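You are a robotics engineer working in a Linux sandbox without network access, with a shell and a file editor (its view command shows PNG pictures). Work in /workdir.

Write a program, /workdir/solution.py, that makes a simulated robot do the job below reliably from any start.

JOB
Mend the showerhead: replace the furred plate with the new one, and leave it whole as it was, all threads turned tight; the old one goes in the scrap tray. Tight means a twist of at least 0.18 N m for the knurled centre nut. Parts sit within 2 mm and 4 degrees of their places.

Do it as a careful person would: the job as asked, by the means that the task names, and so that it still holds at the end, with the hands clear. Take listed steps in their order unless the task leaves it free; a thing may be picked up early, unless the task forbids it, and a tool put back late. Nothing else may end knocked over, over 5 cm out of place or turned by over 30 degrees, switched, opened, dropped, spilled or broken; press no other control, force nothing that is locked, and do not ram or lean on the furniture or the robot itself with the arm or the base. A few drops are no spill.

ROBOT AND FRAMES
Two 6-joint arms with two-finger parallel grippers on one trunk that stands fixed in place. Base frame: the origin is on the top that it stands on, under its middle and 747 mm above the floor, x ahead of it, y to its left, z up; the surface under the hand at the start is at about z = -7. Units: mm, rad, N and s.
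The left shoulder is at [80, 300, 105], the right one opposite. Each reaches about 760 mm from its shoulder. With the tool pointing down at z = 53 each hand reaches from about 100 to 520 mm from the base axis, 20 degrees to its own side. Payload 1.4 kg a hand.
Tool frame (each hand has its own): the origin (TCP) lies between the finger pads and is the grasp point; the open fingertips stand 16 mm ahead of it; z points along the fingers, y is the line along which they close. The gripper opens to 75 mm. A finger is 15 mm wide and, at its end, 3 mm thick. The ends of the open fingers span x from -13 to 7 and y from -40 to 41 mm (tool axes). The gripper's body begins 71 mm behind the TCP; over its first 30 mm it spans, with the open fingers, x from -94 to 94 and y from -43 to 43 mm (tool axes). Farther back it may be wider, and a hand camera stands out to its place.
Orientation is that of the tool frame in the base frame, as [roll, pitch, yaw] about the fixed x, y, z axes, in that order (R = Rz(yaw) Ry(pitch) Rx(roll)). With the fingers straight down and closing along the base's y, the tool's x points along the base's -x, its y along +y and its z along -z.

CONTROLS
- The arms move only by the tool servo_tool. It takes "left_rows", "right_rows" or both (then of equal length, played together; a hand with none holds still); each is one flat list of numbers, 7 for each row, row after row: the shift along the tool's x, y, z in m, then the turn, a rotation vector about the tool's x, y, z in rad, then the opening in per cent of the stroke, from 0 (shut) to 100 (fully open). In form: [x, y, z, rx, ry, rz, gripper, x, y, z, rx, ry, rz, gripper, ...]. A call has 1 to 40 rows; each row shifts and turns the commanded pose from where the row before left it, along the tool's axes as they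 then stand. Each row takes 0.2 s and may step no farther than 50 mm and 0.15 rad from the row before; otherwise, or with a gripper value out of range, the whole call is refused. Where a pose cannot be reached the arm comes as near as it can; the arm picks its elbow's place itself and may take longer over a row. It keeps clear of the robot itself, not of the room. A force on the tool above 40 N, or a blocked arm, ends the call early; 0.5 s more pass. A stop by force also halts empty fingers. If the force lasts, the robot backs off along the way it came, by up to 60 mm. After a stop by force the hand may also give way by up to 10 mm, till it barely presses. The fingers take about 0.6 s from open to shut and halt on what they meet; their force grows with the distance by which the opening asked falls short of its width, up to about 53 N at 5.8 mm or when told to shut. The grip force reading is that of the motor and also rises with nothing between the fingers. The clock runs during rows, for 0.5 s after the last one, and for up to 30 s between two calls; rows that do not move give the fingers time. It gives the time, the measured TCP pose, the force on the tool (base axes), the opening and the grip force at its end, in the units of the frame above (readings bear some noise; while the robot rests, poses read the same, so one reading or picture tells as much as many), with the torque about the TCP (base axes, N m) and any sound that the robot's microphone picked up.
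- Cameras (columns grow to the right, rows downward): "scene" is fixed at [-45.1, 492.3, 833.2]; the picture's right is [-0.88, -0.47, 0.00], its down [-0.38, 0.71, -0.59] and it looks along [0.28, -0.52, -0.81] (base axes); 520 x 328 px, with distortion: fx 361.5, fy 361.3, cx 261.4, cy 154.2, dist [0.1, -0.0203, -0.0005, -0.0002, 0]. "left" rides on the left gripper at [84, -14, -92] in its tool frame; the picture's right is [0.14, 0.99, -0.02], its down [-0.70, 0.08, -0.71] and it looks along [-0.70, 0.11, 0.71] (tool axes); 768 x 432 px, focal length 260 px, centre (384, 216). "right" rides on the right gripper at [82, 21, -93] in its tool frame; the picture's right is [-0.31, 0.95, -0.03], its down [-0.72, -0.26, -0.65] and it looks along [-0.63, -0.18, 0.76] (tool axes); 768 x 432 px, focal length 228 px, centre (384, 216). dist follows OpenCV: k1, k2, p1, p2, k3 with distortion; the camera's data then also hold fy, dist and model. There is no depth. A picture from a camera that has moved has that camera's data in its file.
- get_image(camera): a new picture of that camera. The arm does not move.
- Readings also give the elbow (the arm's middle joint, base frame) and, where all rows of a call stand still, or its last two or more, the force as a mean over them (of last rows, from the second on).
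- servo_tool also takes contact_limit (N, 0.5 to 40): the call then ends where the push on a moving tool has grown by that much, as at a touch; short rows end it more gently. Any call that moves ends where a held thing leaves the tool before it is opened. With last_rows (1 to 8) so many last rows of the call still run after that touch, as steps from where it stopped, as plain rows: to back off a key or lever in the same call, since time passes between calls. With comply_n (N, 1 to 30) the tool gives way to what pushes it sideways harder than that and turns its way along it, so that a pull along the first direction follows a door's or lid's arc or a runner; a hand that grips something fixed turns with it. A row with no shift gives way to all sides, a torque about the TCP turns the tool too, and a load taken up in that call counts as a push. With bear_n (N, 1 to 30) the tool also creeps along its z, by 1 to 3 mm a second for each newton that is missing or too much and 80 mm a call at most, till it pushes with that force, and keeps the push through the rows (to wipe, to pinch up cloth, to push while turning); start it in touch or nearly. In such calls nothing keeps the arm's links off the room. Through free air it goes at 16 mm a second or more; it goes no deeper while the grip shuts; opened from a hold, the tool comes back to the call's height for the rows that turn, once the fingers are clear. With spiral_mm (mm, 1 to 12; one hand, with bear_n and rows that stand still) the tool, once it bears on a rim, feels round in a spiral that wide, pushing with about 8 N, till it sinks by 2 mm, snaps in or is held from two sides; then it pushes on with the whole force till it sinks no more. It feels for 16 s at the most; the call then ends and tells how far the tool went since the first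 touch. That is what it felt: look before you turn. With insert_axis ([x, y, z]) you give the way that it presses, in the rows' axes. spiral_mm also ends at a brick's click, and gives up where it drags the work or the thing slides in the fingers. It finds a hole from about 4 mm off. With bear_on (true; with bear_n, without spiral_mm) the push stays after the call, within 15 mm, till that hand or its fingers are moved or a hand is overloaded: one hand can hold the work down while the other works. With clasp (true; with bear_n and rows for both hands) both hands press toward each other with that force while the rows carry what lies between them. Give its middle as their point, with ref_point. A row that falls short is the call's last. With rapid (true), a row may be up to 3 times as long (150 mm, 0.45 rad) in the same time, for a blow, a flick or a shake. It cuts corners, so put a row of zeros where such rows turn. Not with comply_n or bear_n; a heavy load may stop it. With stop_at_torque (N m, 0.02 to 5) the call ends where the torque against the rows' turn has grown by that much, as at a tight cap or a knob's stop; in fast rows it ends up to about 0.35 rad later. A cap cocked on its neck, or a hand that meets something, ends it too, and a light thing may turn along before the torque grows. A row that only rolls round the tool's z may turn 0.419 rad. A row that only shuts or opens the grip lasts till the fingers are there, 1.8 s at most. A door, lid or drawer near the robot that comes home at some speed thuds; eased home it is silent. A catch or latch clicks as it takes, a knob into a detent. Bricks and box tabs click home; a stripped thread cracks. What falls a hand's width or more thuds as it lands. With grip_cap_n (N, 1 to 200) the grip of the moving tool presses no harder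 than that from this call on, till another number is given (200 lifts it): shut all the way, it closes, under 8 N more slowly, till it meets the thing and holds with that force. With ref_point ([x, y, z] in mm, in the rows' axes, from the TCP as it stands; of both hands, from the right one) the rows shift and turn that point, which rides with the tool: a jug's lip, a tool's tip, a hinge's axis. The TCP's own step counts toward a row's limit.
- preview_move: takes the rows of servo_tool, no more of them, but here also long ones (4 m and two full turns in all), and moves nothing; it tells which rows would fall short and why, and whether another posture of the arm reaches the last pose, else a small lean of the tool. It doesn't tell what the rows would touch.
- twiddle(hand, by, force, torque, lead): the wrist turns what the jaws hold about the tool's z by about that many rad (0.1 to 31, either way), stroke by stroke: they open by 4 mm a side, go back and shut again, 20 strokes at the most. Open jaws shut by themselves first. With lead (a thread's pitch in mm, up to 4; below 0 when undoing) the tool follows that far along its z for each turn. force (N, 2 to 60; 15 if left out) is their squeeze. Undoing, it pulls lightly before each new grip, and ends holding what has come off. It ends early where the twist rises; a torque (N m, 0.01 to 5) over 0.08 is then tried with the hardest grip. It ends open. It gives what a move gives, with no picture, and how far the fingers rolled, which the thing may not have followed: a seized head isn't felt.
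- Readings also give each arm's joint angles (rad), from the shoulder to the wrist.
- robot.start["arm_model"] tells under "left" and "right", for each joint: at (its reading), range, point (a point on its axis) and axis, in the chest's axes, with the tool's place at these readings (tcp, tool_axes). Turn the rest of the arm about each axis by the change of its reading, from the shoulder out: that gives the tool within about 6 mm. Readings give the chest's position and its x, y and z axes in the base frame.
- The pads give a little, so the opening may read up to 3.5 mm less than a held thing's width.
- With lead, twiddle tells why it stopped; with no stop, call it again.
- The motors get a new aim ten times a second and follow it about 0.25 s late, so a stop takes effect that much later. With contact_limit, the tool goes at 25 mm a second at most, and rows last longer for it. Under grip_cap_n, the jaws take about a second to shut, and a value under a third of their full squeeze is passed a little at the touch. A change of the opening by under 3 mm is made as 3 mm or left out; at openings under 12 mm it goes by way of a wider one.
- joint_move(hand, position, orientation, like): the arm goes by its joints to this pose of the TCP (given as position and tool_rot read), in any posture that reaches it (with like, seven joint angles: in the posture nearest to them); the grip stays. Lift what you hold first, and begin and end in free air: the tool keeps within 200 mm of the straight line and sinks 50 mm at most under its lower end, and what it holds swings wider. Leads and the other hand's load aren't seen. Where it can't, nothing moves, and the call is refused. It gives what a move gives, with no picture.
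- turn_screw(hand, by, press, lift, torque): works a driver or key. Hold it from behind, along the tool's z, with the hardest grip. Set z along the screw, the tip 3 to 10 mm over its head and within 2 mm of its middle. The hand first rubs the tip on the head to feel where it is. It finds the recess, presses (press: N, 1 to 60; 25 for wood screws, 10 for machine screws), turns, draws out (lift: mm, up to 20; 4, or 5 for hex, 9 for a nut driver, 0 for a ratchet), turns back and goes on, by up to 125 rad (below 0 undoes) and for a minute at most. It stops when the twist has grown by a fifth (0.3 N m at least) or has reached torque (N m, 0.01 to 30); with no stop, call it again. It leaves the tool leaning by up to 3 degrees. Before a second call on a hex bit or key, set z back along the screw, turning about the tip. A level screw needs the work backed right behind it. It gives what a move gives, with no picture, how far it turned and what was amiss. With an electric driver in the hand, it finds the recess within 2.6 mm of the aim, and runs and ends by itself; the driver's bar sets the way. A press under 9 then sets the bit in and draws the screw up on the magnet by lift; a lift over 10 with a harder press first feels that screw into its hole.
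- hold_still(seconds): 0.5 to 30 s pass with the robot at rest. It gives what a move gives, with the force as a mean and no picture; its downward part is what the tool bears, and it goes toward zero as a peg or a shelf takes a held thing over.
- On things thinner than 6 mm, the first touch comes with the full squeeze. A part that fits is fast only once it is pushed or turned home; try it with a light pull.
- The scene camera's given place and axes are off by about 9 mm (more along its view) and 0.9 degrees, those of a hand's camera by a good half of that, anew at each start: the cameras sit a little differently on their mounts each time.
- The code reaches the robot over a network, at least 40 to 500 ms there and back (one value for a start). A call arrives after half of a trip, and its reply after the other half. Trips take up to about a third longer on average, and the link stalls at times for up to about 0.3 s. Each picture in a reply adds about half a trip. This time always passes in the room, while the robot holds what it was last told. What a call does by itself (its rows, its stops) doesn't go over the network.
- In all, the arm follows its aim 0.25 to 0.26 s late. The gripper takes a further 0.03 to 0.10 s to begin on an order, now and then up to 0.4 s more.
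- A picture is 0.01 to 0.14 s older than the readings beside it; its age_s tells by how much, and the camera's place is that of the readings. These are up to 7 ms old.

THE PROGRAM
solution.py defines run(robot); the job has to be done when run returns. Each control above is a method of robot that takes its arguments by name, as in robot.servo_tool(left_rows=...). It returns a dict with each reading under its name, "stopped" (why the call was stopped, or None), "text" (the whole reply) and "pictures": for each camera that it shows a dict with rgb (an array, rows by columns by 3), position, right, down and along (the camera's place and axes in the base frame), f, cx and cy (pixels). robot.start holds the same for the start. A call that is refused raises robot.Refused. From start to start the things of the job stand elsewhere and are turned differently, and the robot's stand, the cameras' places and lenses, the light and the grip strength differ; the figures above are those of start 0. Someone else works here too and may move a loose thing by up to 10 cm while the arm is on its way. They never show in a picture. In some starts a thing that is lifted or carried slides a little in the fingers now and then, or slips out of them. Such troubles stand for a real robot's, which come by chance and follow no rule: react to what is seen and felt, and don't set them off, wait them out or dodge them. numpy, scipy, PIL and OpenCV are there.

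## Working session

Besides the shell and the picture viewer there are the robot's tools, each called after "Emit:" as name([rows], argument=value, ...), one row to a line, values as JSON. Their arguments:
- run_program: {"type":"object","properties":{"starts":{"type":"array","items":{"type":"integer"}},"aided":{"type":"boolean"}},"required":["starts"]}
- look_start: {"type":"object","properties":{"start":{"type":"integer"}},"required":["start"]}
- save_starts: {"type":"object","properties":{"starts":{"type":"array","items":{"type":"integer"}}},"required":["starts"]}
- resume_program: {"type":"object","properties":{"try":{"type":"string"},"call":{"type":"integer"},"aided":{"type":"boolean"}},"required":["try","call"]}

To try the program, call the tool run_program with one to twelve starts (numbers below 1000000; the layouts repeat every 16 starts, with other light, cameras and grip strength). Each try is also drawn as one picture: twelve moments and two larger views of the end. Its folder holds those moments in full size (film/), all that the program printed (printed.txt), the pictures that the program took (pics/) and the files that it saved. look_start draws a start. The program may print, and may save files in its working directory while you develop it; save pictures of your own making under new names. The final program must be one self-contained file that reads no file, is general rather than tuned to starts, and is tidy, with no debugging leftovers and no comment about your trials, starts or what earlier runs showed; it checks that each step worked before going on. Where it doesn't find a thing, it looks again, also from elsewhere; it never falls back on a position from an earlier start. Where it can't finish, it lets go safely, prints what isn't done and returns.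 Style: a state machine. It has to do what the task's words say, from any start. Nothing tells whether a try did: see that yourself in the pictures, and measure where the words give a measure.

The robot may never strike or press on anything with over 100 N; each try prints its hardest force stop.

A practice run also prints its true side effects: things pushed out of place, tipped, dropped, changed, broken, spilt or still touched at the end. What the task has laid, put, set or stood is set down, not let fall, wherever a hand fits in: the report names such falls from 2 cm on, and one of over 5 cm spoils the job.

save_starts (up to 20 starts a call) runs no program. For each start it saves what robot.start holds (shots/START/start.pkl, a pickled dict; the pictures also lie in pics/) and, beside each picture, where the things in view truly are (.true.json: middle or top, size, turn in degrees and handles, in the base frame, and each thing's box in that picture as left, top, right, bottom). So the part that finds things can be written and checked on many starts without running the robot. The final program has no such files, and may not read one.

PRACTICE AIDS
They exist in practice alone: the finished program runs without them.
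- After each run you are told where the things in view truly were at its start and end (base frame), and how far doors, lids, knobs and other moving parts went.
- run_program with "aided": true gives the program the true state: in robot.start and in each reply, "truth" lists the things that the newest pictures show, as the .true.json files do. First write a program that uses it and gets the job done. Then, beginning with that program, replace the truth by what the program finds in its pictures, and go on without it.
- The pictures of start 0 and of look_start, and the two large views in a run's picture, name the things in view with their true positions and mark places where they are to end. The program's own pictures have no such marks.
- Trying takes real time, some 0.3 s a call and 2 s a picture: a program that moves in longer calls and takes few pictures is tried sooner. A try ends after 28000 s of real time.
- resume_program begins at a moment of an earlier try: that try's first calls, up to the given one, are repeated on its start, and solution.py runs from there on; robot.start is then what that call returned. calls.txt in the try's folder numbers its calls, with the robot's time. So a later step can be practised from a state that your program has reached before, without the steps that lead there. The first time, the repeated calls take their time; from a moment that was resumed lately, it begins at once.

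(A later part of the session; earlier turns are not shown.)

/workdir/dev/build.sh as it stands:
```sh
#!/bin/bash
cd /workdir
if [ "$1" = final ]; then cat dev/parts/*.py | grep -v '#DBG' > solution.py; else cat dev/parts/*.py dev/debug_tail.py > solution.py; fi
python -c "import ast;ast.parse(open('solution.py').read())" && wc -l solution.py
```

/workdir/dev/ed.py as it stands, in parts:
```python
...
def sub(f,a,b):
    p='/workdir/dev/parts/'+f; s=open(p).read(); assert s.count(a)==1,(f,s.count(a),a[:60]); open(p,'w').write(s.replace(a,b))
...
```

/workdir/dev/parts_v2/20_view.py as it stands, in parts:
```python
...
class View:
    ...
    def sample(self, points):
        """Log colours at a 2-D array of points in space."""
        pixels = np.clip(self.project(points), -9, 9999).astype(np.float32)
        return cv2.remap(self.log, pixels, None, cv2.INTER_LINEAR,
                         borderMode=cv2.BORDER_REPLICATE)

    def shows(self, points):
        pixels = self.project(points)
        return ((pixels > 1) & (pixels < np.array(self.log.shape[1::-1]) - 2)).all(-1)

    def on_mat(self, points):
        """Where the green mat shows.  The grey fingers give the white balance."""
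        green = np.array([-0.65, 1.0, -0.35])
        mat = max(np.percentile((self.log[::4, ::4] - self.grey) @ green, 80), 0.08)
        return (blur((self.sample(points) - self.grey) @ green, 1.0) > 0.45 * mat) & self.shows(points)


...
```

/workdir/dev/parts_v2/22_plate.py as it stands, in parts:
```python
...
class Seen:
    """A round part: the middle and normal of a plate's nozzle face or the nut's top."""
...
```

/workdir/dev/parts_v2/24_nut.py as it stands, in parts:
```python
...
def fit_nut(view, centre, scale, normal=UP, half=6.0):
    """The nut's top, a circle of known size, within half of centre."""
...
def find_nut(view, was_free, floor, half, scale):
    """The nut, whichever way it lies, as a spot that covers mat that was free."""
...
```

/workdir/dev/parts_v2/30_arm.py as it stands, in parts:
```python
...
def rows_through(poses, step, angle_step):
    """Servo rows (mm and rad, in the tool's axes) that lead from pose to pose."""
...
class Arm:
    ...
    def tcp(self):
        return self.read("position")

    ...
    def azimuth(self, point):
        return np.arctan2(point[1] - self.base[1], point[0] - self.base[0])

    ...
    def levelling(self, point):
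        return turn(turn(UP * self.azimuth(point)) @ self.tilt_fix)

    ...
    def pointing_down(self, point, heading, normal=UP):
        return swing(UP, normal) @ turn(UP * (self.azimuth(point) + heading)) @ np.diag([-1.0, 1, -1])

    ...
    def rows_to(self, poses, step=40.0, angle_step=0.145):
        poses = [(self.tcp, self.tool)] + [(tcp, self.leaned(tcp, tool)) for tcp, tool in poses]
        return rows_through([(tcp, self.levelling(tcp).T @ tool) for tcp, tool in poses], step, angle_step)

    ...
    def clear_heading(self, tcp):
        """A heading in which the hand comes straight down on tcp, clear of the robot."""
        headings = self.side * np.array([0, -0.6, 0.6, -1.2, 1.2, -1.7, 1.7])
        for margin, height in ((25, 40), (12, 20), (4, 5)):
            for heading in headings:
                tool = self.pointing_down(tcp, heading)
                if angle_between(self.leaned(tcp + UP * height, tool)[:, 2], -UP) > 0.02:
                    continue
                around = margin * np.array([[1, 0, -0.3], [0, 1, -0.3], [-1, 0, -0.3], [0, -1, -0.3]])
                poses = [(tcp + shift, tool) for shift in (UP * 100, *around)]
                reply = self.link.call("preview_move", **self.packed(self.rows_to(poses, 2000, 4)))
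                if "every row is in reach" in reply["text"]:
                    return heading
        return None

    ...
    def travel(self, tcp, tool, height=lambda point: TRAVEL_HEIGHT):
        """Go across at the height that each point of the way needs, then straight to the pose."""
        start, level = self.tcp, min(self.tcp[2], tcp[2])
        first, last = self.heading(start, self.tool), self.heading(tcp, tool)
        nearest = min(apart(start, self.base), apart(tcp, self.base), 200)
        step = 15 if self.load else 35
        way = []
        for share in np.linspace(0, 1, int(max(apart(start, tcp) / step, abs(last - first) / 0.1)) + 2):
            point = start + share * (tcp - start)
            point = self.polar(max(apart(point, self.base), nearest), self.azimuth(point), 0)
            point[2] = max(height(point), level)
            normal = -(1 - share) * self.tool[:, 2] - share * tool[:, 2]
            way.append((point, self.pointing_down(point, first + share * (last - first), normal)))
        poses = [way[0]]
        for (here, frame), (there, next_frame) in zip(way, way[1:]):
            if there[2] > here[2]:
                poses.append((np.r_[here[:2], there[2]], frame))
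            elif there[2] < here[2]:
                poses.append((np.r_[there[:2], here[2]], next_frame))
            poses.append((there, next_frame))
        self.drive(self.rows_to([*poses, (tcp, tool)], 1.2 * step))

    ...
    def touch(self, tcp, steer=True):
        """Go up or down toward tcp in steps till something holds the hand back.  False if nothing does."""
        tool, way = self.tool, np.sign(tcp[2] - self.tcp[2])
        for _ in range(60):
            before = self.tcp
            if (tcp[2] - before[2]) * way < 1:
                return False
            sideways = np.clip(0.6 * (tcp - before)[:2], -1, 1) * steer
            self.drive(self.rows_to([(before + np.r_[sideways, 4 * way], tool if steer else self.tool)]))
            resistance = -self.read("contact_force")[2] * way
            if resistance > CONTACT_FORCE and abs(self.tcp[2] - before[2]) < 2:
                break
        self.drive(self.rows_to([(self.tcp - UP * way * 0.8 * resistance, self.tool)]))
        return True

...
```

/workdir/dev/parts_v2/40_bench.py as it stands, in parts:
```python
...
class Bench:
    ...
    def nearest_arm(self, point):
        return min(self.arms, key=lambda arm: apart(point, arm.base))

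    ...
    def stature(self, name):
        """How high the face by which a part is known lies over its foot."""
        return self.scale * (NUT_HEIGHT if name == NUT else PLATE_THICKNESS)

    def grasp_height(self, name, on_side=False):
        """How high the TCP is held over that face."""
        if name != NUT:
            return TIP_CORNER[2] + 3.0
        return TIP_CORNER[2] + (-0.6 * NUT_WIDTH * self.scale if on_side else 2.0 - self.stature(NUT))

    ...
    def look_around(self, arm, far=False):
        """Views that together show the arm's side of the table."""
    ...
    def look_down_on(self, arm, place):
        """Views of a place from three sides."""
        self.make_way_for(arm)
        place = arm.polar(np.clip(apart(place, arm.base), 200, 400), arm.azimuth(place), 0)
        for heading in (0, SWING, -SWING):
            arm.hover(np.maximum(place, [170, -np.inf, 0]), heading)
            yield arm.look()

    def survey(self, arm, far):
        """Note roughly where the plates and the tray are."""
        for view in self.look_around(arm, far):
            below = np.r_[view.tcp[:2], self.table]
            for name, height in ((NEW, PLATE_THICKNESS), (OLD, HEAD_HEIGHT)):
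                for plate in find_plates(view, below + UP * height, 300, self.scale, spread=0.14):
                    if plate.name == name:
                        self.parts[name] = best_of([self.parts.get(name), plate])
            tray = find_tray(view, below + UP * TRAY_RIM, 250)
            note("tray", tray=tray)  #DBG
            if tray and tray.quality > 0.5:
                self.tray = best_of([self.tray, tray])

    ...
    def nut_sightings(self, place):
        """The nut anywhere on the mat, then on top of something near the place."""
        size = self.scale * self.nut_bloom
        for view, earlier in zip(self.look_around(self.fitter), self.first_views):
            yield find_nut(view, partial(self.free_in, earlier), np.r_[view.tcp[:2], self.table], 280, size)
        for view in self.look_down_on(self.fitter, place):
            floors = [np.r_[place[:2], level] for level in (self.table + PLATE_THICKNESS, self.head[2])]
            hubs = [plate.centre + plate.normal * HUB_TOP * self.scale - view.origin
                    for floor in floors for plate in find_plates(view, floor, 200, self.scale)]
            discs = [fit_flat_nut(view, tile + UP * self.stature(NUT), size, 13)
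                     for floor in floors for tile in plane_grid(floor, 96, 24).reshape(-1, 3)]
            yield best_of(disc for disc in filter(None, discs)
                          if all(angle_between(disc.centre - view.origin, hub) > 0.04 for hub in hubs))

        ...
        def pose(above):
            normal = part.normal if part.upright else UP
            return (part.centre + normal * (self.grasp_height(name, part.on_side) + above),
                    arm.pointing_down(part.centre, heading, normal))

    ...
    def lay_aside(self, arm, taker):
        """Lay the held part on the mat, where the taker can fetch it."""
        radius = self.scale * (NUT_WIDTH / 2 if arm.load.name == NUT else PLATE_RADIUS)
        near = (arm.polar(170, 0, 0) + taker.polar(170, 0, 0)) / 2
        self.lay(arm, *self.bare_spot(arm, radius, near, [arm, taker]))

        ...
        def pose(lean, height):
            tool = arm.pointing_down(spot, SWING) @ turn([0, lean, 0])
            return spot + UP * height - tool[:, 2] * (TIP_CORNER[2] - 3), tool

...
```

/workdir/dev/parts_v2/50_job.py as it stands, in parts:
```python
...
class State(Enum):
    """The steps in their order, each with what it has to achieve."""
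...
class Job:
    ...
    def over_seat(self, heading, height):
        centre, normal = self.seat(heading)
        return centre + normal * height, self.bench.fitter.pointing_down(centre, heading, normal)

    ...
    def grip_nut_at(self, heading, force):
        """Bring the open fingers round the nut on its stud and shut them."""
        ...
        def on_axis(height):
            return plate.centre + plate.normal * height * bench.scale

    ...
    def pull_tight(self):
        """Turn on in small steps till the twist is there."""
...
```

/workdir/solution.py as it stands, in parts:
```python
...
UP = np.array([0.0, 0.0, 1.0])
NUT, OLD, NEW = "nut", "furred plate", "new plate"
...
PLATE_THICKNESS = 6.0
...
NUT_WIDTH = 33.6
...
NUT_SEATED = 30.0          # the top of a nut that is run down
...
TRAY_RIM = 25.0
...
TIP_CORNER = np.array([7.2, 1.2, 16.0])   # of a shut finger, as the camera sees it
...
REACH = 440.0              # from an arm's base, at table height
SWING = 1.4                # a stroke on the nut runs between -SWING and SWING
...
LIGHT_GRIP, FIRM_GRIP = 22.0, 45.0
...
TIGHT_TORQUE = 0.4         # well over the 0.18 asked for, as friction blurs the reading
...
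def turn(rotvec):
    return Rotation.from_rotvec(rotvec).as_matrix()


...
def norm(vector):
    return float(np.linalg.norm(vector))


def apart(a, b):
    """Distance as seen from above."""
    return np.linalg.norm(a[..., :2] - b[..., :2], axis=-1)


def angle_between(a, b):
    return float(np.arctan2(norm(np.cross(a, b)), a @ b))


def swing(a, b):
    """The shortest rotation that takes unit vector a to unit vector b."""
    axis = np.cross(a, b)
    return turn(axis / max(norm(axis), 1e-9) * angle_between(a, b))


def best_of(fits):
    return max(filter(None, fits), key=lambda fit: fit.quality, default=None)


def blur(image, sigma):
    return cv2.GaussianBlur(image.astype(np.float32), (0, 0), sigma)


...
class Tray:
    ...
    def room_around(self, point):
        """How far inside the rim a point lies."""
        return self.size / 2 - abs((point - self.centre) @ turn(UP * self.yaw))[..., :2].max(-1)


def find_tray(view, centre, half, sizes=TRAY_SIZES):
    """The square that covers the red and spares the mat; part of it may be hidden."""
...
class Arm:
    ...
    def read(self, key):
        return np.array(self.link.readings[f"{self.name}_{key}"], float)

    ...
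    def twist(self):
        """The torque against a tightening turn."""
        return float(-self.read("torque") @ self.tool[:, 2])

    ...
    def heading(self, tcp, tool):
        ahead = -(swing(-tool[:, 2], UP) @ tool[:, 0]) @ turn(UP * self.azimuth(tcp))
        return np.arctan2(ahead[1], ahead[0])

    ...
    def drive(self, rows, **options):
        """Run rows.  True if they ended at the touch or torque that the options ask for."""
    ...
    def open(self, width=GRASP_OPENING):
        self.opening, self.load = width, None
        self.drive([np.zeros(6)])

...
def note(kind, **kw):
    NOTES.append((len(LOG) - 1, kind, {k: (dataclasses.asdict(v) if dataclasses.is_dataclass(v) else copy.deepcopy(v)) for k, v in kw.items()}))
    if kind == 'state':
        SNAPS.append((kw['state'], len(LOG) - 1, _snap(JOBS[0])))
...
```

```bash
cd /workdir && cat dev/parts/50_job.py
```

```text
# -------------------------------------------------------------------- the job

class State(Enum):
    """The steps in their order, each with what it has to achieve."""
    PREPARE = "calibrating the hand cameras"
    SURVEY = "finding the parts"
    MEASURE = "measuring the showerhead"
    UNSCREW = "unscrewing the nut"
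    LAY_NUT = "laying the nut aside"
    TAKE_OLD = "taking the furred plate"
    SCRAP_OLD = "laying the furred plate in the tray"
    TAKE_NEW = "taking the new plate"
    FIT_NEW = "seating the new plate"
    TAKE_NUT = "taking the nut"
    START_NUT = "starting the nut on its thread"
    TIGHTEN = "tightening the nut"
    CHECK = "checking the finished work"
    DONE = "done"


class Job:
    """The state machine: each state has a method of its name that returns the next.

    A state that runs into trouble is entered again, and sorts out from what
    the hands hold and the cameras show how to go on.
    """
    VISITS = 10   # of one state, at most
    # The states that finish a piece of the work, each with the one that begins it.
    GOALS = {State.SCRAP_OLD: State.TAKE_OLD, State.FIT_NEW: State.TAKE_NEW,
             State.TIGHTEN: State.TAKE_NUT, State.CHECK: State.CHECK}

    def __init__(self, robot):
        link = Link(robot)
        self.bench = Bench([Arm(link, "left"), Arm(link, "right")])
        self.state = State.PREPARE
        self.achieved = set()
        self.retrying = False
        self.scrapper = None      # the arm that laid the furred plate in the tray
        self.seat_terms = None    # how the seated plate appears, over the heading
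        self.nut_height = None    # of the nut's top over the plate's face, at scale 1
        self.start_height = None  # the same where its thread begins

    def run(self):
        visits = Counter()
        while self.state is not State.DONE and visits[self.state] < self.VISITS:
            note("state", state=self.state.name)  #DBG
            visits[self.state] += 1
            try:
                self.state = getattr(self, self.state.name.lower())()
                self.retrying = False
            except FAULTS as fault:
                print(f"Trouble while {self.state.value}: {fault}.")
                note("trouble", text=str(fault))  #DBG
                self.retrying = True
                if isinstance(fault, Loss):
                    self.bench.lost[fault.name] = fault.place
        if self.state is State.DONE:
            print("The showerhead is mended.")
        else:
            self.give_up()

    def next_task(self):
        return next(first for goal, first in self.GOALS.items() if goal not in self.achieved)

    def give_up(self):
        for arm in self.bench.arms:
            with suppress(*FAULTS):
                if arm.load:
                    self.bench.lay_aside(arm, arm)
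            with suppress(*FAULTS):
                if arm.load:
                    arm.touch(np.r_[arm.tcp[:2], self.bench.table])
                arm.open()
                arm.park()
        undone = "; ".join(goal.value for goal in self.GOALS if goal not in self.achieved)
        print(f"Stopped while {self.state.value}.  Not done: {undone}.")

    # Looking at the showerhead

    def seat(self, heading):
        """The middle and normal of the seated plate's face, as they appear at this heading."""
        eye, ray, normal = ([1, np.cos(heading), np.sin(heading)] @ self.seat_terms).reshape(3, 3)
        return eye + ray * self.bench.scale, normal / norm(normal)

    def over_seat(self, heading, height):
        centre, normal = self.seat(heading)
        return centre + normal * height, self.bench.fitter.pointing_down(centre, heading, normal)

    def set_scale(self, scale):
        """Take the parts' size, and with it their distances, before any is moved."""
        bench = self.bench
        bench.scale = scale
        bench.parts[OLD] = Seen(OLD, *self.seat(SWING))
        bench.head = bench.parts[OLD].centre
        bench.table = bench.head[2] - HEAD_HEIGHT * scale
        bench.parts[NEW] = Seen(NEW, np.r_[bench.parts[NEW].centre[:2], bench.table + bench.stature(NEW)], UP)

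    def see_seat(self, view):
        """The plate that lies in the showerhead."""
        centre, normal = self.seat(self.bench.fitter.heading(view.tcp, view.tool))
        for plate in find_plates(view, centre, 25, self.bench.scale, normal=normal):
            note("seat", d=plate.centre - centre, a=angle_between(plate.normal, normal))  #DBG
            if norm(plate.centre - centre) < 6:
                return plate
        return None

    def see_nut_height(self, view, plate):
        """How high the nut's top stands on the plate's axis and how enlarged it shows, or None."""
        scale = self.bench.scale
        nut = fit_nut(view, plate.centre + plate.normal * (NUT_SEATED + 4) * scale, scale, plate.normal, half=8)
        if not nut or nut.quality < 0.45:
            return None
        lines = np.column_stack([plate.normal * scale, view.origin - nut.centre])
        height, bloom = np.linalg.lstsq(lines, view.origin - plate.centre, rcond=None)[0]
        note("nutheight", height=height, ratio=bloom, q=nut.quality)  #DBG
        return (height, bloom) if abs(bloom - 1) < 0.06 and height > NUT_SEATED - 4 else None

    def gauge_nut(self):
        """Update the nut's height from a picture.  False if it does not show on its stud."""
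        view = self.bench.fitter.look()
        plate = self.see_seat(view)
        gauge = plate and self.see_nut_height(view, plate)
        if gauge:
            self.nut_height = gauge[0]
            self.bench.nut_bloom += 0.4 * (gauge[1] - self.bench.nut_bloom)
        return bool(gauge)

    def nut_is_on_stud(self):
        """Step back for a clear view, from a second side if need be."""
        arm = self.bench.fitter
        self.bench.make_way_for(arm)
        arm.open()
        for heading in (SWING, 0):
            arm.travel(*self.over_seat(heading, 65))
            arm.open(STROKE)
            if self.gauge_nut():
                return True
        return False

    def old_is_scrapped(self):
        bench = self.bench
        plate = bench.see(bench.look_at_tray(self.scrapper)[0], bench.parts[OLD], 140)
        note("scrapped", room=plate and bench.tray.room_around(plate.centre))  #DBG
        return (plate is not None and angle_between(plate.normal, UP) < 0.12
                and bench.tray.room_around(plate.centre) > 0.7 * PLATE_RADIUS)

    # Working the nut

    def nut_pose(self, heading, rise=0.0):
        bench = self.bench
        return self.over_seat(heading, self.nut_height * bench.scale + bench.grasp_height(NUT) + rise)

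    def roll(self, start, end, lead=0.0, **options):
        """Turn the hand about the stud from one heading to another, rising by lead a turn."""
        arm = self.bench.fitter
        headings = np.linspace(start, end, int(abs(end - start) / 0.145) + 2)
        poses = [self.nut_pose(at, lead * (at - start) / (2 * np.pi)) for at in headings]
        offset, fix = arm.tcp - poses[0][0], arm.tool @ arm.leaned(*poses[0]).T
        poses = [(tcp + offset, fix @ tool) for tcp, tool in poses[1:]]
        return arm.drive(arm.rows_to(poses, angle_step=0.149), **options)

    def grip_nut_at(self, heading, force):
        """Bring the open fingers round the nut on its stud and shut them."""
        arm = self.bench.fitter
        tcp, tool = self.nut_pose(heading)
        arm.open()
        if norm(arm.tcp - tcp) < 20:
            self.roll(arm.heading(arm.tcp, arm.tool), heading)
        else:
            arm.travel(tcp + UP * 26, tool)
            arm.settle(tcp + UP * 22, tool, tolerance=1.5)
        arm.settle(tcp, tool)
        self.bench.grip(arm, NUT, force)

    def thread_holds(self):
        """Pull lightly on the gripped nut."""
        arm = self.bench.fitter
        return arm.touch(arm.tcp + UP * 7, steer=False)

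    def set_nut_on_stud(self):
        """Aim the held nut at the plate's axis and lower it, till it shows sunk onto the thread."""
        arm, bench = self.bench.fitter, self.bench
        plate = Seen(NEW, *self.seat(SWING))

        def on_axis(height):
            return plate.centre + plate.normal * height * bench.scale

        def pose(gap, nudge=0.0):
            return bench.pose_for_load(arm, on_axis(NUT_PERCHED + gap) + nudge, SWING, plate.normal)

        bench.carry(arm, *pose(22))
        for gap in (12, 7):
            view = arm.look()
            plate = self.see_seat(view) or plate
            bench.see_load(arm, view)
            arm.settle(*pose(gap), tolerance=0.5, tries=3)
        for nudge in NUDGES:
            arm.settle(*pose(2, nudge), tolerance=0.5, tries=4)
            arm.touch(pose(-15, nudge)[0])
            view = arm.look()
            plate = self.see_seat(view) or plate
            ray = bench.see_load(arm, view).centre - view.origin
            # By how much the ray to the nut has to be stretched to reach either height.
            sunk, perched = ((on_axis(height) - view.origin) @ plate.normal / (ray @ plate.normal)
                             for height in (self.start_height, NUT_PERCHED))
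            note("on", err=(view.origin + ray * sunk - on_axis(self.start_height)) @ arm.tool, sunk=sunk, perched=perched)  #DBG
            if abs(sunk - 1) < 0.022 and norm(view.origin + ray * sunk - on_axis(self.start_height)) < 2:
                return
            if abs(perched - 1) > 0.06:
                raise Trouble("the nut sits askew in the fingers")
            bench.nut_bloom *= np.sqrt(perched)
        raise Trouble("the nut does not find its stud")

    def pull_tight(self):
        """Turn on in small steps till the twist is there."""
        arm = self.bench.fitter
        self.grip_nut_at(SWING, FIRM_GRIP)
        for _ in range(25):
            arm.drive([np.r_[0, 0, 0, 0, 0, 0.025]])
            note("tight", twist=arm.twist, heading=arm.heading(arm.tcp, arm.tool))  #DBG
            if arm.twist > TIGHT_TORQUE:
                return True
        return False

    # The states

    def prepare(self):
        for arm in self.bench.arms:
            arm.hover(arm.polar(230, arm.azimuth(arm.tcp), 0), height=160)
            arm.park()
        for arm in self.bench.arms:
            self.bench.make_way_for(arm)
            arm.calibrate()
        return State.SURVEY

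    def survey(self):
        bench = self.bench
        for arm in bench.arms:
            bench.survey(arm, far=self.retrying)
        if len(bench.parts) < 2 or not bench.tray:
            raise Trouble("the plates and the tray were not all seen")
        bench.arms.sort(key=lambda arm: apart(bench.parts[OLD].centre, arm.base))
        return State.MEASURE

    def measure(self):
        """Level the arm on the head; views from three sides give its size and place."""
        arm, bench = self.bench.fitter, self.bench
        bench.make_way_for(arm)
        views, plates, headings = [], [], np.array([0, -SWING, 0, SWING])
        for heading, height in zip(headings, (90, 65, 65, 65)):
            place = bench.parts[OLD].centre
            arm.travel(place + UP * height, arm.pointing_down(place, heading), lambda point: place[2] + 65)
            arm.open(STROKE)
            views.append(arm.look())
            plates.append(bench.see(views[-1], Seen(OLD, place, UP), 60))
            if not plates[-1]:
                raise Trouble("the furred plate does not show from above")
            if len(plates) == 1:
                arm.level_on(plates[0])
        views, plates, headings = views[1:], plates[1:], headings[1:]
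        gauges = list(filter(None, map(self.see_nut_height, views, plates)))
        if not gauges:
            raise Trouble("the nut does not show on its stud")
        self.nut_height, bench.nut_bloom = np.median(gauges, axis=0)
        eyes = np.array([view.origin for view in views])
        rays = ([plate.centre for plate in plates] - eyes) / bench.scale
        terms = np.column_stack([np.ones(3), np.cos(headings), np.sin(headings)])
        self.seat_terms = np.linalg.solve(terms, np.hstack([eyes, rays, [p.normal for p in plates]]))
        spread = rays - rays.mean(0)
        self.set_scale(-np.sum(spread * eyes) / np.sum(spread ** 2))
        note("measure", scale=bench.scale, table=bench.table)  #DBG
        bench.look_at_tray(bench.nearest_arm(bench.tray.centre))
        bench.map_bare_mat()
        return State.UNSCREW

    def unscrew(self):
        arm, bench, widths = self.bench.fitter, self.bench, []
        if self.retrying:
            bench.lost[NUT] = bench.head
            return State.TAKE_NUT
        for stroke in range(40):
            self.grip_nut_at(-SWING, FIRM_GRIP if stroke < 2 else LIGHT_GRIP)
            if not self.start_height:
                widths.append(arm.width + PAD_GIVE)
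                self.set_scale(np.mean(widths) / NUT_WIDTH)
            self.roll(-SWING, SWING, PITCH)
            self.nut_height += PITCH * SWING / np.pi
            if stroke % 3 == 2:
                self.gauge_nut()
            if self.nut_height > NUT_SEATED + 3 and not self.thread_holds():
                arm.load = Seen(NUT, UP * bench.grasp_height(NUT), -UP)
                self.start_height = self.start_height or self.nut_height - PITCH / 4
                note("measure", scale=bench.scale, table=bench.table)  #DBG
                note("off", height=self.nut_height)  #DBG
                return State.LAY_NUT
        raise Trouble("the nut does not come off")

    def lay_nut(self):
        bench = self.bench
        if not bench.holder:
            return State.TAKE_NUT
        bench.lay_aside(bench.holder, bench.fitter)
        return self.next_task()

    def take_old(self):
        bench = self.bench
        in_head = apart(bench.parts[OLD].centre, bench.head) < 15
        if not bench.holder:
            bench.take(OLD, bench.fitter if in_head else bench.nearest_arm(bench.tray.centre))
        return State.SCRAP_OLD

    def scrap_old(self):
        arm, bench = self.bench.holder, self.bench
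        if not arm:
            return State.TAKE_OLD
        if apart(bench.tray.centre, arm.base) > REACH and arm is not bench.nearest_arm(bench.tray.centre):
            bench.lay_aside(arm, bench.nearest_arm(bench.tray.centre))
            return State.TAKE_OLD
        heading = bench.look_at_tray(arm)[1]
        bench.lay(arm, np.r_[bench.tray.centre[:2], bench.table + 4], heading, TRAY_RIM + 8)
        self.scrapper = arm
        if self.old_is_scrapped():
            self.achieved.add(State.SCRAP_OLD)
        return self.next_task()

    def take_new(self):
        if not self.bench.holder:
            self.bench.take(NEW, self.bench.fitter)
        return State.FIT_NEW

    def fit_new(self):
        arm, bench = self.bench.holder, self.bench
        if arm is not bench.fitter or self.retrying:
            if arm:
                bench.lay_aside(arm, bench.fitter)
            return State.TAKE_NEW
        centre, normal = self.seat(SWING)
        entry = (STUD_TOP + PLATE_THICKNESS) * bench.scale
        bench.carry(arm, *bench.pose_for_load(arm, centre + normal * (entry + 22), SWING, normal))
        bench.see_load(arm)
        home, tool = bench.pose_for_load(arm, centre, SWING, normal)
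        for gap in (14, 8):
            arm.settle(home + normal * (entry + gap), tool, tolerance=0.5, tries=3)
        for aim in home + 1.5 * NUDGES:
            arm.settle(aim + normal * (entry + 3), tool, tolerance=0.5, tries=4)
            if not arm.touch(aim + normal * (entry - 4)):
                arm.touch(aim - normal * 15, steer=False)
            note("in", err=arm.tcp - home)  #DBG
            if (arm.tcp - home) @ normal < 12:
                break
        else:
            raise Trouble("the plate did not go over the stud")
        bench.parts[NEW] = Seen(NEW, centre, normal)
        arm.let_go()
        arm.open(STROKE)
        plate = self.see_seat(arm.look())
        if not plate or abs((plate.centre - centre) @ normal) > 2:
            raise Trouble("the plate does not lie on its seat")
        self.achieved.add(State.FIT_NEW)
        return self.next_task()

    def take_nut(self):
        bench, fitted = self.bench, State.FIT_NEW in self.achieved
        if bench.holder:
            return State.LAY_NUT
        if NUT in bench.lost and self.nut_is_on_stud():
            del bench.lost[NUT]
            return State.TIGHTEN if fitted and self.nut_height < self.start_height - 1 else State.UNSCREW
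        nut = bench.take(NUT, bench.fitter)
        if not nut.upright:
            bench.lost[NUT] = bench.tip_nut(bench.holder, nut.on_side)
            return State.TAKE_NUT
        return State.START_NUT if fitted else State.LAY_NUT

    def start_nut(self):
        arm = self.bench.fitter
        if not arm.load or self.retrying:
            return State.LAY_NUT
        self.set_nut_on_stud()
        self.nut_height = self.start_height
        self.roll(SWING, -SWING, bear_n=4)
        note("started", err=arm.tcp - self.nut_pose(-SWING)[0])  #DBG
        if not self.thread_holds():
            raise Trouble("the thread did not catch")
        arm.open()
        return State.TIGHTEN

    def tighten(self):
        arm, jams = self.bench.fitter, 0
        if self.retrying:
            self.bench.lost[NUT] = self.bench.head
            return State.TAKE_NUT
        for stroke in range(40):
            self.grip_nut_at(SWING, LIGHT_GRIP)
            stopped = self.roll(SWING, -SWING, PITCH, stop_at_torque=0.18)
            self.nut_height -= PITCH * (SWING - arm.heading(arm.tcp, arm.tool)) / (2 * np.pi)
            note("stroke", stopped=stopped, twist=arm.twist, force=arm.read("contact_force"))  #DBG
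            if stopped or stroke % 4 == 3:
                self.gauge_nut()
            if stopped and self.nut_height > NUT_SEATED + 2.5:
                jams += 1
                if jams == 4:
                    return State.UNSCREW
            elif stopped and self.pull_tight():
                self.achieved.add(State.TIGHTEN)
                return self.next_task()
        raise Trouble("the nut does not come tight")

    def check(self):
        if not self.nut_is_on_stud() or self.nut_height > NUT_SEATED + 2.5:
            raise Trouble("the nut does not show on its seat")
        if not self.old_is_scrapped():
            self.achieved.discard(State.SCRAP_OLD)
            return self.next_task()
        for arm in self.bench.arms:
            arm.park()
        return State.DONE


def run(robot):
    Job(robot).run()
```

```bash
cd /workdir && cat dev/an_tight.py && python dev/an_tight.py 030 | cut -c1-260 | tail -50; ls runs | tail -30 | tr '\n' ' '
```

```text
from util import *
import glob,sys
for d in sorted(sum((glob.glob(f'runs/{r}_*') for r in sys.argv[1:]),[])):
    L,N=load2(d); T=[(j,k) for j,t,k in N if t=='tight']; K=lambda j:truth(L,'knurled centre nut',j)
    st=[(j,k) for j,t,k in N if t=='stroke' and k['stopped']]
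    print(d[9:],'in',sum(t=='in' for j,t,k in N),'on',sum(t=='on' for j,t,k in N),'stops',[K(j)['yaw'] if K(j) else 0 for j,k in st],'tq',*['%.2f'%k['twist']+('/%d'%K(j)['yaw'] if K(j) else '') for j,k in T[-7:]],'n',len(T),'room',[round(k['room'] or 0) for j,t,k in N if t=='scrapped'])
start3204 in 1 on 1 stops [-30.0] tq 0.13/-30 0.41/-30 n 2 room [77, 77]
start3208 in 1 on 5 stops [-67.0] tq 0.10/-67 0.27/-68 0.30/-69 0.39/-70 0.40/-71 n 5 room [73, 74]
start4800 in 1 on 1 stops [-37.0] tq 0.20/-37 0.27/-37 0.34/-38 0.43/-39 n 4 room [79, 79]
start4801 in 1 on 1 stops [-40.0] tq 0.18/-40 0.33/-41 0.35/-42 0.40/-43 0.38/-44 0.41/-45 n 6 room [71, 71]
start4802 in 1 on 3 stops [57.0] tq -0.06/57 0.13/57 0.19/57 0.32/57 0.32/57 0.31/56 0.41/55 n 7 room [74, 74]
start4804 in 1 on 2 stops [-32.0] tq 0.23/-32 0.31/-32 0.37/-32 0.36/-33 0.43/-33 n 5 room [79, 74]
start4805 in 2 on 1 stops [44.0] tq 0.18/43 0.21/43 0.26/43 0.36/42 0.31/42 0.36/41 0.45/40 n 17 room [73, 72]
start4807 in 3 on 2 stops [-18.0] tq 0.21/-18 0.07/-18 0.10/-18 0.24/-18 0.25/-18 0.33/-18 0.42/-18 n 14 room [70, 68]
start4810 in 1 on 1 stops [-52.0] tq 0.16/-52 0.07/-52 0.05/-52 0.23/-52 0.24/-52 0.28/-53 0.40/-54 n 10 room [76, 75]
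start4812 in 1 on 1 stops [-52.0] tq 0.17/-52 0.39/-52 0.39/-53 0.46/-54 n 4 room [69, 69]
start4813 in 1 on 1 stops [-86.0] tq 0.26/-86 0.26/-86 0.43/-87 n 3 room [76, 74]
start4815 in 1 on 1 stops [2.0] tq 0.19/2 0.27/1 0.31/1 0.24/0 0.47/-1 n 5 room [73, 73]
025_start139 025_start143 025_start2 026_start139 027_start139 028_start139 029_start3203 029_start3204 029_start3205 029_start3206 029_start3207 029_start3208 029_start3209 029_start3210 029_start3211 029_start3212 029_start3213 029_start3214 030_start3204 030_start3208 030_start4800 030_start4801 030_start4802 030_start4804 030_start4805 030_start4807 030_start4810 030_start4812 030_start4813 030_start4815 
```

```bash
cd /workdir && dev/build.sh final && (python -m pyflakes solution.py 2>/dev/null || echo nopyflakes); awk 'length>110' solution.py | wc -l; awk 'length>100' solution.py | wc -l; for c in $(grep -oE '^[A-Z_]+(, [A-Z_]+)* =' solution.py | tr -d ',='); do n=$(grep -cw $c solution.py); [ $n -lt 2 ] && echo unused $c; done; for f in $(grep -oE 'def [a-z_]+' solution.py | cut -c5-); do n=$(grep -cw $f solution.py); [ $n -lt 2 ] && echo unusedf $f; done; cat dev/smoke.py | head -50
```

```text
1447 solution.py
nopyflakes
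2
33
unusedf prepare
unusedf measure
unusedf unscrew
unusedf lay_nut
unusedf take_old
unusedf scrap_old
unusedf take_new
unusedf fit_new
unusedf take_nut
unusedf start_nut
unusedf tighten
unusedf check
# replays a logged run against solution.py as far as the calls agree in kind; checks for undefined names
import runpy,pickle,os,sys,ast,builtins,cv2
from util import picfile
src=open('/workdir/solution.py').read(); tree=ast.parse(src)
names={n.id for n in ast.walk(tree) if isinstance(n,ast.Name) and isinstance(n.ctx,ast.Load)}
defs={n.id for n in ast.walk(tree) if isinstance(n,ast.Name) and not isinstance(n.ctx,ast.Load)}|{n.name for n in ast.walk(tree) if isinstance(n,(ast.FunctionDef,ast.ClassDef,ast.ExceptHandler))}|{n.arg for n in ast.walk(tree) if isinstance(n,ast.arg)}|{a.asname or a.name for n in ast.walk(tree) if isinstance(n,(ast.Import,ast.ImportFrom)) for a in n.names}
print('undefined',names-defs-set(dir(builtins)))
d='/workdir/runs/017_start112'; L,N=pickle.load(open(d+'/log2.pkl','rb'))
class End(BaseException): pass
class R:
    start=L[0][2]; Refused=KeyError; i=0
    def __getattr__(s,n):
        def f(**kw):
            R.i+=1
            if R.i>=len(L) or L[R.i][0]!=n or R.i>int((sys.argv+[60])[1]): raise End
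            o=dict(L[R.i][2])
            if n=='get_image': o['pictures']={c:dict(p,rgb=cv2.imread(picfile(d,L,R.i))[...,::-1]) for c,p in o['pictures'].items()}
            return o
        return f
os.chdir('/tmp')
try: runpy.run_path('/workdir/solution.py')['run'](R())
except End: pass
print('replayed',R.i)
```

```bash
cd /workdir/dev && cat ed.py && python - <<'E'
from ed import *
import re
p='parts/50_job.py'; s=open(p).read()
a=s.index('    def pull_tight'); b=s.index('    # The states\n')
s=s[:a]+'''    def pull_tight(self):
        """Turn on in small steps till two readings in a row show the twist."""
        arm, before = self.bench.fitter, 0.0
        self.grip_nut_at(SWING, FIRM_GRIP)
        for _ in range(25):
            arm.drive([np.r_[0, 0, 0, 0, 0, 0.025]])
            note("tight", twist=arm.twist, heading=arm.heading(arm.tcp, arm.tool))  #DBG
            if min(before, arm.twist) > TIGHT_TORQUE:
                return True
            before = arm.twist
        return False

'''+s[b:]
open(p,'w').write(s)
E
cd /workdir && dev/build.sh final && awk 'length>104 {print NR": "$0}' solution.py
```

```text
import re
def sub(f,a,b):
    p='/workdir/dev/parts/'+f; s=open(p).read(); assert s.count(a)==1,(f,s.count(a),a[:60]); open(p,'w').write(s.replace(a,b))
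def method(f,name,text,indent='    '):
    """replace def name(...) up to the next def/comment/class at the same or lower indent"""
    p='/workdir/dev/parts/'+f; s=open(p).read()
    m=re.search(r'^'+indent+r'def '+name+r'\(.*?\n(?=\n+(?:'+indent+r')?\S|\n*\Z)',s,re.S|re.M); assert m,name
    open(p,'w').write(s[:m.start()]+text.lstrip('\n')+s[m.end():] if text else s[:m.start()]+s[m.end()+1:])
1448 solution.py
385:     covered = cv2.erode(np.float32(was_free(grid) & view.shows(grid)), np.ones((5, 5))) * ~view.on_mat(grid)
573:         return rows_through([(tcp, self.levelling(tcp).T @ tool) for tcp, tool in poses], step, angle_step)
655:         """Go up or down toward tcp in steps till something holds the hand back.  False if nothing does."""
662:             self.drive(self.rows_to([(before + np.r_[sideways, 4 * way], tool if steer else self.tool)]))
717:     FAR_OUTLOOKS = ((310, 0.25, 160, 0), (320, -0.25, 160, 0), (370, -0.65, 150, 0), (370, -1.0, 150, 0))
831:             yield find_nut(view, partial(self.free_in, earlier), np.r_[view.tcp[:2], self.table], 280, size)
935:             if apart(part.centre, expected.centre) > allowed or abs(part.normal @ expected.normal) < 0.96:
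942:         arm.load = Seen(name, (part.centre - arm.tcp) @ arm.tool, part.normal @ arm.tool if part.upright else -UP)
977:         tall = ~self.bare & (apart(self.cells, self.head) < 330) & (self.tray.room_around(self.cells) < -15)
1133:         bench.parts[NEW] = Seen(NEW, np.r_[bench.parts[NEW].centre[:2], bench.table + bench.stature(NEW)], UP)
1146:         nut = fit_nut(view, plate.centre + plate.normal * (NUT_SEATED + 4) * scale, scale, plate.normal, half=8)
1240:             if abs(sunk - 1) < 0.022 and norm(view.origin + ray * sunk - on_axis(self.start_height)) < 2:
1285:             arm.travel(place + UP * height, arm.pointing_down(place, heading), lambda point: place[2] + 65)
1346:         if apart(bench.tray.centre, arm.base) > REACH and arm is not bench.nearest_arm(bench.tray.centre):
1397:             return State.TIGHTEN if fitted and self.nut_height < self.start_height - 1 else State.UNSCREW
```

```bash
cd /workdir && awk 'length>100 && length<=104 {print NR": "$0}' solution.py
```

```text
123:         fingers = np.array([[[10, side * (width / 2 + y), z] for y in (6, 9, 12) for side in (-1, 1)]
145:         return (blur((self.sample(points) - self.grey) @ green, 1.0) > 0.45 * mat) & self.shows(points)
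246:             waves.append(fft.ifft2(spectrum * fft.fft2(kernel))[50:len(grid) - 50, 50:len(grid) - 50])
378:     return Seen(NUT, np.tensordot(weight, grid), turn(UP * np.angle(stripes) / 2)[:, 0], density[peak])
526:         return self.levelling(self.tcp) @ Rotation.from_euler("xyz", self.read("tool_rot")).as_matrix()
551:         return swing(UP, normal) @ turn(UP * (self.azimuth(point) + heading)) @ np.diag([-1.0, 1, -1])
592:                 around = margin * np.array([[1, 0, -0.3], [0, 1, -0.3], [-1, 0, -0.3], [0, -1, -0.3]])
632:         for share in np.linspace(0, 1, int(max(apart(start, tcp) / step, abs(last - first) / 0.1)) + 2):
715:     OUTLOOKS = ((200, 0.6, 170, 0), (200, -0.2, 180, 0), (200, -0.9, 180, 0), (330, -0.7, 170, -1.2),
759:         return TIP_CORNER[2] + (-0.6 * NUT_WIDTH * self.scale if on_side else 2.0 - self.stature(NUT))
797:         self.first_views, self.first_place = list(self.look_around(self.fitter)), self.parts[NEW].centre
833:             floors = [np.r_[place[:2], level] for level in (self.table + PLATE_THICKNESS, self.head[2])]
839:                           if all(angle_between(disc.centre - view.origin, hub) > 0.04 for hub in hubs))
884:             tray = find_tray(view, np.r_[view.tcp[:2], self.table + TRAY_RIM], 250, [self.tray.size])
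955:         fit = (room > radius + 5) & (apart(self.cells, self.head) > 110) & (self.cells[..., 0] > 100)
1023:             arm.drive(arm.rows_to([pose(lean, 35) for lean in np.linspace(start, end, 12)], step=10))
1185:         return self.over_seat(heading, self.nut_height * bench.scale + bench.grasp_height(NUT) + rise)
1301:         self.seat_terms = np.linalg.solve(terms, np.hstack([eyes, rays, [p.normal for p in plates]]))
```

```bash
cd /workdir && cp solution.py /tmp/before.py && cd dev && python - <<'E'
from ed import *
sub('20_view.py','''        fingers = np.array([[[10, side * (width / 2 + y), z] for y in (6, 9, 12) for side in (-1, 1)]
                            for z in (-30, -35, -40, -45)])''','''        fingers = np.array([[[10, side * (width / 2 + y), z]
                             for y in (6, 9, 12) for side in (-1, 1)]
                            for z in (-30, -35, -40, -45)])''')
sub('20_view.py','''        return (blur((self.sample(points) - self.grey) @ green, 1.0) > 0.45 * mat) & self.shows(points)''',
'''        greenness = blur((self.sample(points) - self.grey) @ green, 1.0)
        return (greenness > 0.45 * mat) & self.shows(points)''')
sub('22_plate.py','''            waves.append(fft.ifft2(spectrum * fft.fft2(kernel))[50:len(grid) - 50, 50:len(grid) - 50])''',
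'''            wave = fft.ifft2(spectrum * fft.fft2(kernel))
            waves.append(wave[50:len(grid) - 50, 50:len(grid) - 50])''')
sub('24_nut.py','''    return Seen(NUT, np.tensordot(weight, grid), turn(UP * np.angle(stripes) / 2)[:, 0], density[peak])''',
'''    axis = turn(UP * np.angle(stripes) / 2)[:, 0]
    return Seen(NUT, np.tensordot(weight, grid), axis, density[peak])''')
sub('24_nut.py','''    covered = cv2.erode(np.float32(was_free(grid) & view.shows(grid)), np.ones((5, 5))) * ~view.on_mat(grid)''',
'''    free = cv2.erode(np.float32(was_free(grid) & view.shows(grid)), np.ones((5, 5)))
    covered = free * ~view.on_mat(grid)''')
sub('30_arm.py','''        return self.levelling(self.tcp) @ Rotation.from_euler("xyz", self.read("tool_rot")).as_matrix()''',
'''        as_read = Rotation.from_euler("xyz", self.read("tool_rot")).as_matrix()
        return self.levelling(self.tcp) @ as_read''')
sub('30_arm.py','''        return swing(UP, normal) @ turn(UP * (self.azimuth(point) + heading)) @ np.diag([-1.0, 1, -1])''',
'''        yaw = self.azimuth(point) + heading
        return swing(UP, normal) @ turn(UP * yaw) @ np.diag([-1.0, 1, -1])''')
sub('30_arm.py','''        return rows_through([(tcp, self.levelling(tcp).T @ tool) for tcp, tool in poses], step, angle_step)''',
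'''        as_read = [(tcp, self.levelling(tcp).T @ tool) for tcp, tool in poses]
        return rows_through(as_read, step, angle_step)''')
sub('30_arm.py','''        headings = self.side * np.array([0, -0.6, 0.6, -1.2, 1.2, -1.7, 1.7])
''','''        headings = self.side * np.array([0, -0.6, 0.6, -1.2, 1.2, -1.7, 1.7])
        around = np.array([[1, 0, -0.3], [0, 1, -0.3], [-1, 0, -0.3], [0, -1, -0.3]])
''')
sub('30_arm.py','''                around = margin * np.array([[1, 0, -0.3], [0, 1, -0.3], [-1, 0, -0.3], [0, -1, -0.3]])
                poses = [(tcp + shift, tool) for shift in (UP * 100, *around)]''','''                poses = [(tcp + shift, tool) for shift in (UP * 100, *(margin * around))]''')
sub('30_arm.py','''        way = []
        for share in np.linspace(0, 1, int(max(apart(start, tcp) / step, abs(last - first) / 0.1)) + 2):''',
'''        count = int(max(apart(start, tcp) / step, abs(last - first) / 0.1)) + 2
        way = []
        for share in np.linspace(0, 1, count):''')
sub('30_arm.py','''"""Go up or down toward tcp in steps till something holds the hand back.  False if nothing does."""''',
'''"""Go up or down toward tcp in steps.  True if something holds the hand back."""''')
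sub('30_arm.py','''            sideways = np.clip(0.6 * (tcp - before)[:2], -1, 1) * steer
            self.drive(self.rows_to([(before + np.r_[sideways, 4 * way], tool if steer else self.tool)]))''',
'''            step = np.r_[np.clip(0.6 * (tcp - before)[:2], -1, 1) * steer, 4 * way]
            self.drive(self.rows_to([(before + step, tool if steer else self.tool)]))''')
sub('40_bench.py','''    OUTLOOKS = ((200, 0.6, 170, 0), (200, -0.2, 180, 0), (200, -0.9, 180, 0), (330, -0.7, 170, -1.2),
                (300, 0.3, 170, -1.4), (330, -0.3, 170, 1.2))
    FAR_OUTLOOKS = ((310, 0.25, 160, 0), (320, -0.25, 160, 0), (370, -0.65, 150, 0), (370, -1.0, 150, 0))''',
'''    OUTLOOKS = ((200, 0.6, 170, 0), (200, -0.2, 180, 0), (200, -0.9, 180, 0),
                (330, -0.7, 170, -1.2), (300, 0.3, 170, -1.4), (330, -0.3, 170, 1.2))
    FAR_OUTLOOKS = ((310, 0.25, 160, 0), (320, -0.25, 160, 0),
                    (370, -0.65, 150, 0), (370, -1.0, 150, 0))''')
sub('40_bench.py','''        return TIP_CORNER[2] + (-0.6 * NUT_WIDTH * self.scale if on_side else 2.0 - self.stature(NUT))''',
'''        if on_side:
            return TIP_CORNER[2] - 0.6 * NUT_WIDTH * self.scale
        return TIP_CORNER[2] + 2.0 - self.stature(NUT)''')
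sub('40_bench.py','''        self.first_views, self.first_place = list(self.look_around(self.fitter)), self.parts[NEW].centre''',
'''        self.first_views = list(self.look_around(self.fitter))
        self.first_place = self.parts[NEW].centre''')
sub('40_bench.py','''            yield find_nut(view, partial(self.free_in, earlier), np.r_[view.tcp[:2], self.table], 280, size)
        for view in self.look_down_on(self.fitter, place):
            floors = [np.r_[place[:2], level] for level in (self.table + PLATE_THICKNESS, self.head[2])]
''','''            below = np.r_[view.tcp[:2], self.table]
            yield find_nut(view, partial(self.free_in, earlier), below, 280, size)
        floors = [np.r_[place[:2], level] for level in (self.table + PLATE_THICKNESS, self.head[2])]
        for view in self.look_down_on(self.fitter, place):
''')
sub('40_bench.py','''            yield best_of(disc for disc in filter(None, discs)
                          if all(angle_between(disc.centre - view.origin, hub) > 0.04 for hub in hubs))''',
'''            yield best_of(disc for disc in filter(None, discs) if all(
                angle_between(disc.centre - view.origin, hub) > 0.04 for hub in hubs))''')
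sub('40_bench.py','''            tray = find_tray(view, np.r_[view.tcp[:2], self.table + TRAY_RIM], 250, [self.tray.size])''',
'''            below = np.r_[view.tcp[:2], self.table + TRAY_RIM]
            tray = find_tray(view, below, 250, [self.tray.size])''')
sub('40_bench.py','''        fit = (room > radius + 5) & (apart(self.cells, self.head) > 110) & (self.cells[..., 0] > 100)''',
'''        fit = (room > radius + 5) & (apart(self.cells, self.head) > 110)
        fit &= self.cells[..., 0] > 100''')
sub('40_bench.py','''            if apart(part.centre, expected.centre) > allowed or abs(part.normal @ expected.normal) < 0.96:''',
'''            if (apart(part.centre, expected.centre) > allowed
                    or abs(part.normal @ expected.normal) < 0.96):''')
sub('40_bench.py','''        arm.load = Seen(name, (part.centre - arm.tcp) @ arm.tool, part.normal @ arm.tool if part.upright else -UP)''',
'''        arm.load = Seen(name, (part.centre - arm.tcp) @ arm.tool,
                        part.normal @ arm.tool if part.upright else -UP)''')
sub('40_bench.py','''        tall = ~self.bare & (apart(self.cells, self.head) < 330) & (self.tray.room_around(self.cells) < -15)
        tall = self.cells[tall | (apart(self.cells, self.head) < 65)]''',
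'''        from_head = apart(self.cells, self.head)
        tall = ~self.bare & (from_head < 330) & (self.tray.room_around(self.cells) < -15)
        tall = self.cells[tall | (from_head < 65)]''')
sub('40_bench.py','''            arm.drive(arm.rows_to([pose(lean, 35) for lean in np.linspace(start, end, 12)], step=10))''',
'''            poses = [pose(lean, 35) for lean in np.linspace(start, end, 12)]
            arm.drive(arm.rows_to(poses, step=10))''')
sub('50_job.py','''        bench.parts[NEW] = Seen(NEW, np.r_[bench.parts[NEW].centre[:2], bench.table + bench.stature(NEW)], UP)''',
'''        face = np.r_[bench.parts[NEW].centre[:2], bench.table + bench.stature(NEW)]
        bench.parts[NEW] = Seen(NEW, face, UP)''')
sub('50_job.py','''        nut = fit_nut(view, plate.centre + plate.normal * (NUT_SEATED + 4) * scale, scale, plate.normal, half=8)''',
'''        expected = plate.centre + plate.normal * (NUT_SEATED + 4) * scale
        nut = fit_nut(view, expected, scale, plate.normal, half=8)''')
sub('50_job.py','''        bench = self.bench
        return self.over_seat(heading, self.nut_height * bench.scale + bench.grasp_height(NUT) + rise)''',
'''        top = self.nut_height * self.bench.scale
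        return self.over_seat(heading, top + self.bench.grasp_height(NUT) + rise)''')
sub('50_job.py','''            if abs(sunk - 1) < 0.022 and norm(view.origin + ray * sunk - on_axis(self.start_height)) < 2:''',
'''            off_axis = norm(view.origin + ray * sunk - on_axis(self.start_height))
            if abs(sunk - 1) < 0.022 and off_axis < 2:''')
sub('50_job.py','''            arm.travel(place + UP * height, arm.pointing_down(place, heading), lambda point: place[2] + 65)''',
'''            arm.travel(place + UP * height, arm.pointing_down(place, heading),
                       lambda point: place[2] + 65)''')
sub('50_job.py','''        self.seat_terms = np.linalg.solve(terms, np.hstack([eyes, rays, [p.normal for p in plates]]))''',
'''        normals = [plate.normal for plate in plates]
        self.seat_terms = np.linalg.solve(terms, np.hstack([eyes, rays, normals]))''')
sub('50_job.py','''        if apart(bench.tray.centre, arm.base) > REACH and arm is not bench.nearest_arm(bench.tray.centre):
            bench.lay_aside(arm, bench.nearest_arm(bench.tray.centre))''',
'''        nearest = bench.nearest_arm(bench.tray.centre)
        if apart(bench.tray.centre, arm.base) > REACH and arm is not nearest:
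            bench.lay_aside(arm, nearest)''')
sub('50_job.py','''            return State.TIGHTEN if fitted and self.nut_height < self.start_height - 1 else State.UNSCREW''',
'''            started = fitted and self.nut_height < self.start_height - 1
            return State.TIGHTEN if started else State.UNSCREW''')
E
cd /workdir && dev/build.sh final && awk 'length>100 {print NR": "$0}' solution.py; python dev/smoke.py; grep -n "note(\|DBG\|dbg" solution.py
```

```text
1475 solution.py
undefined set()
replayed 61
```

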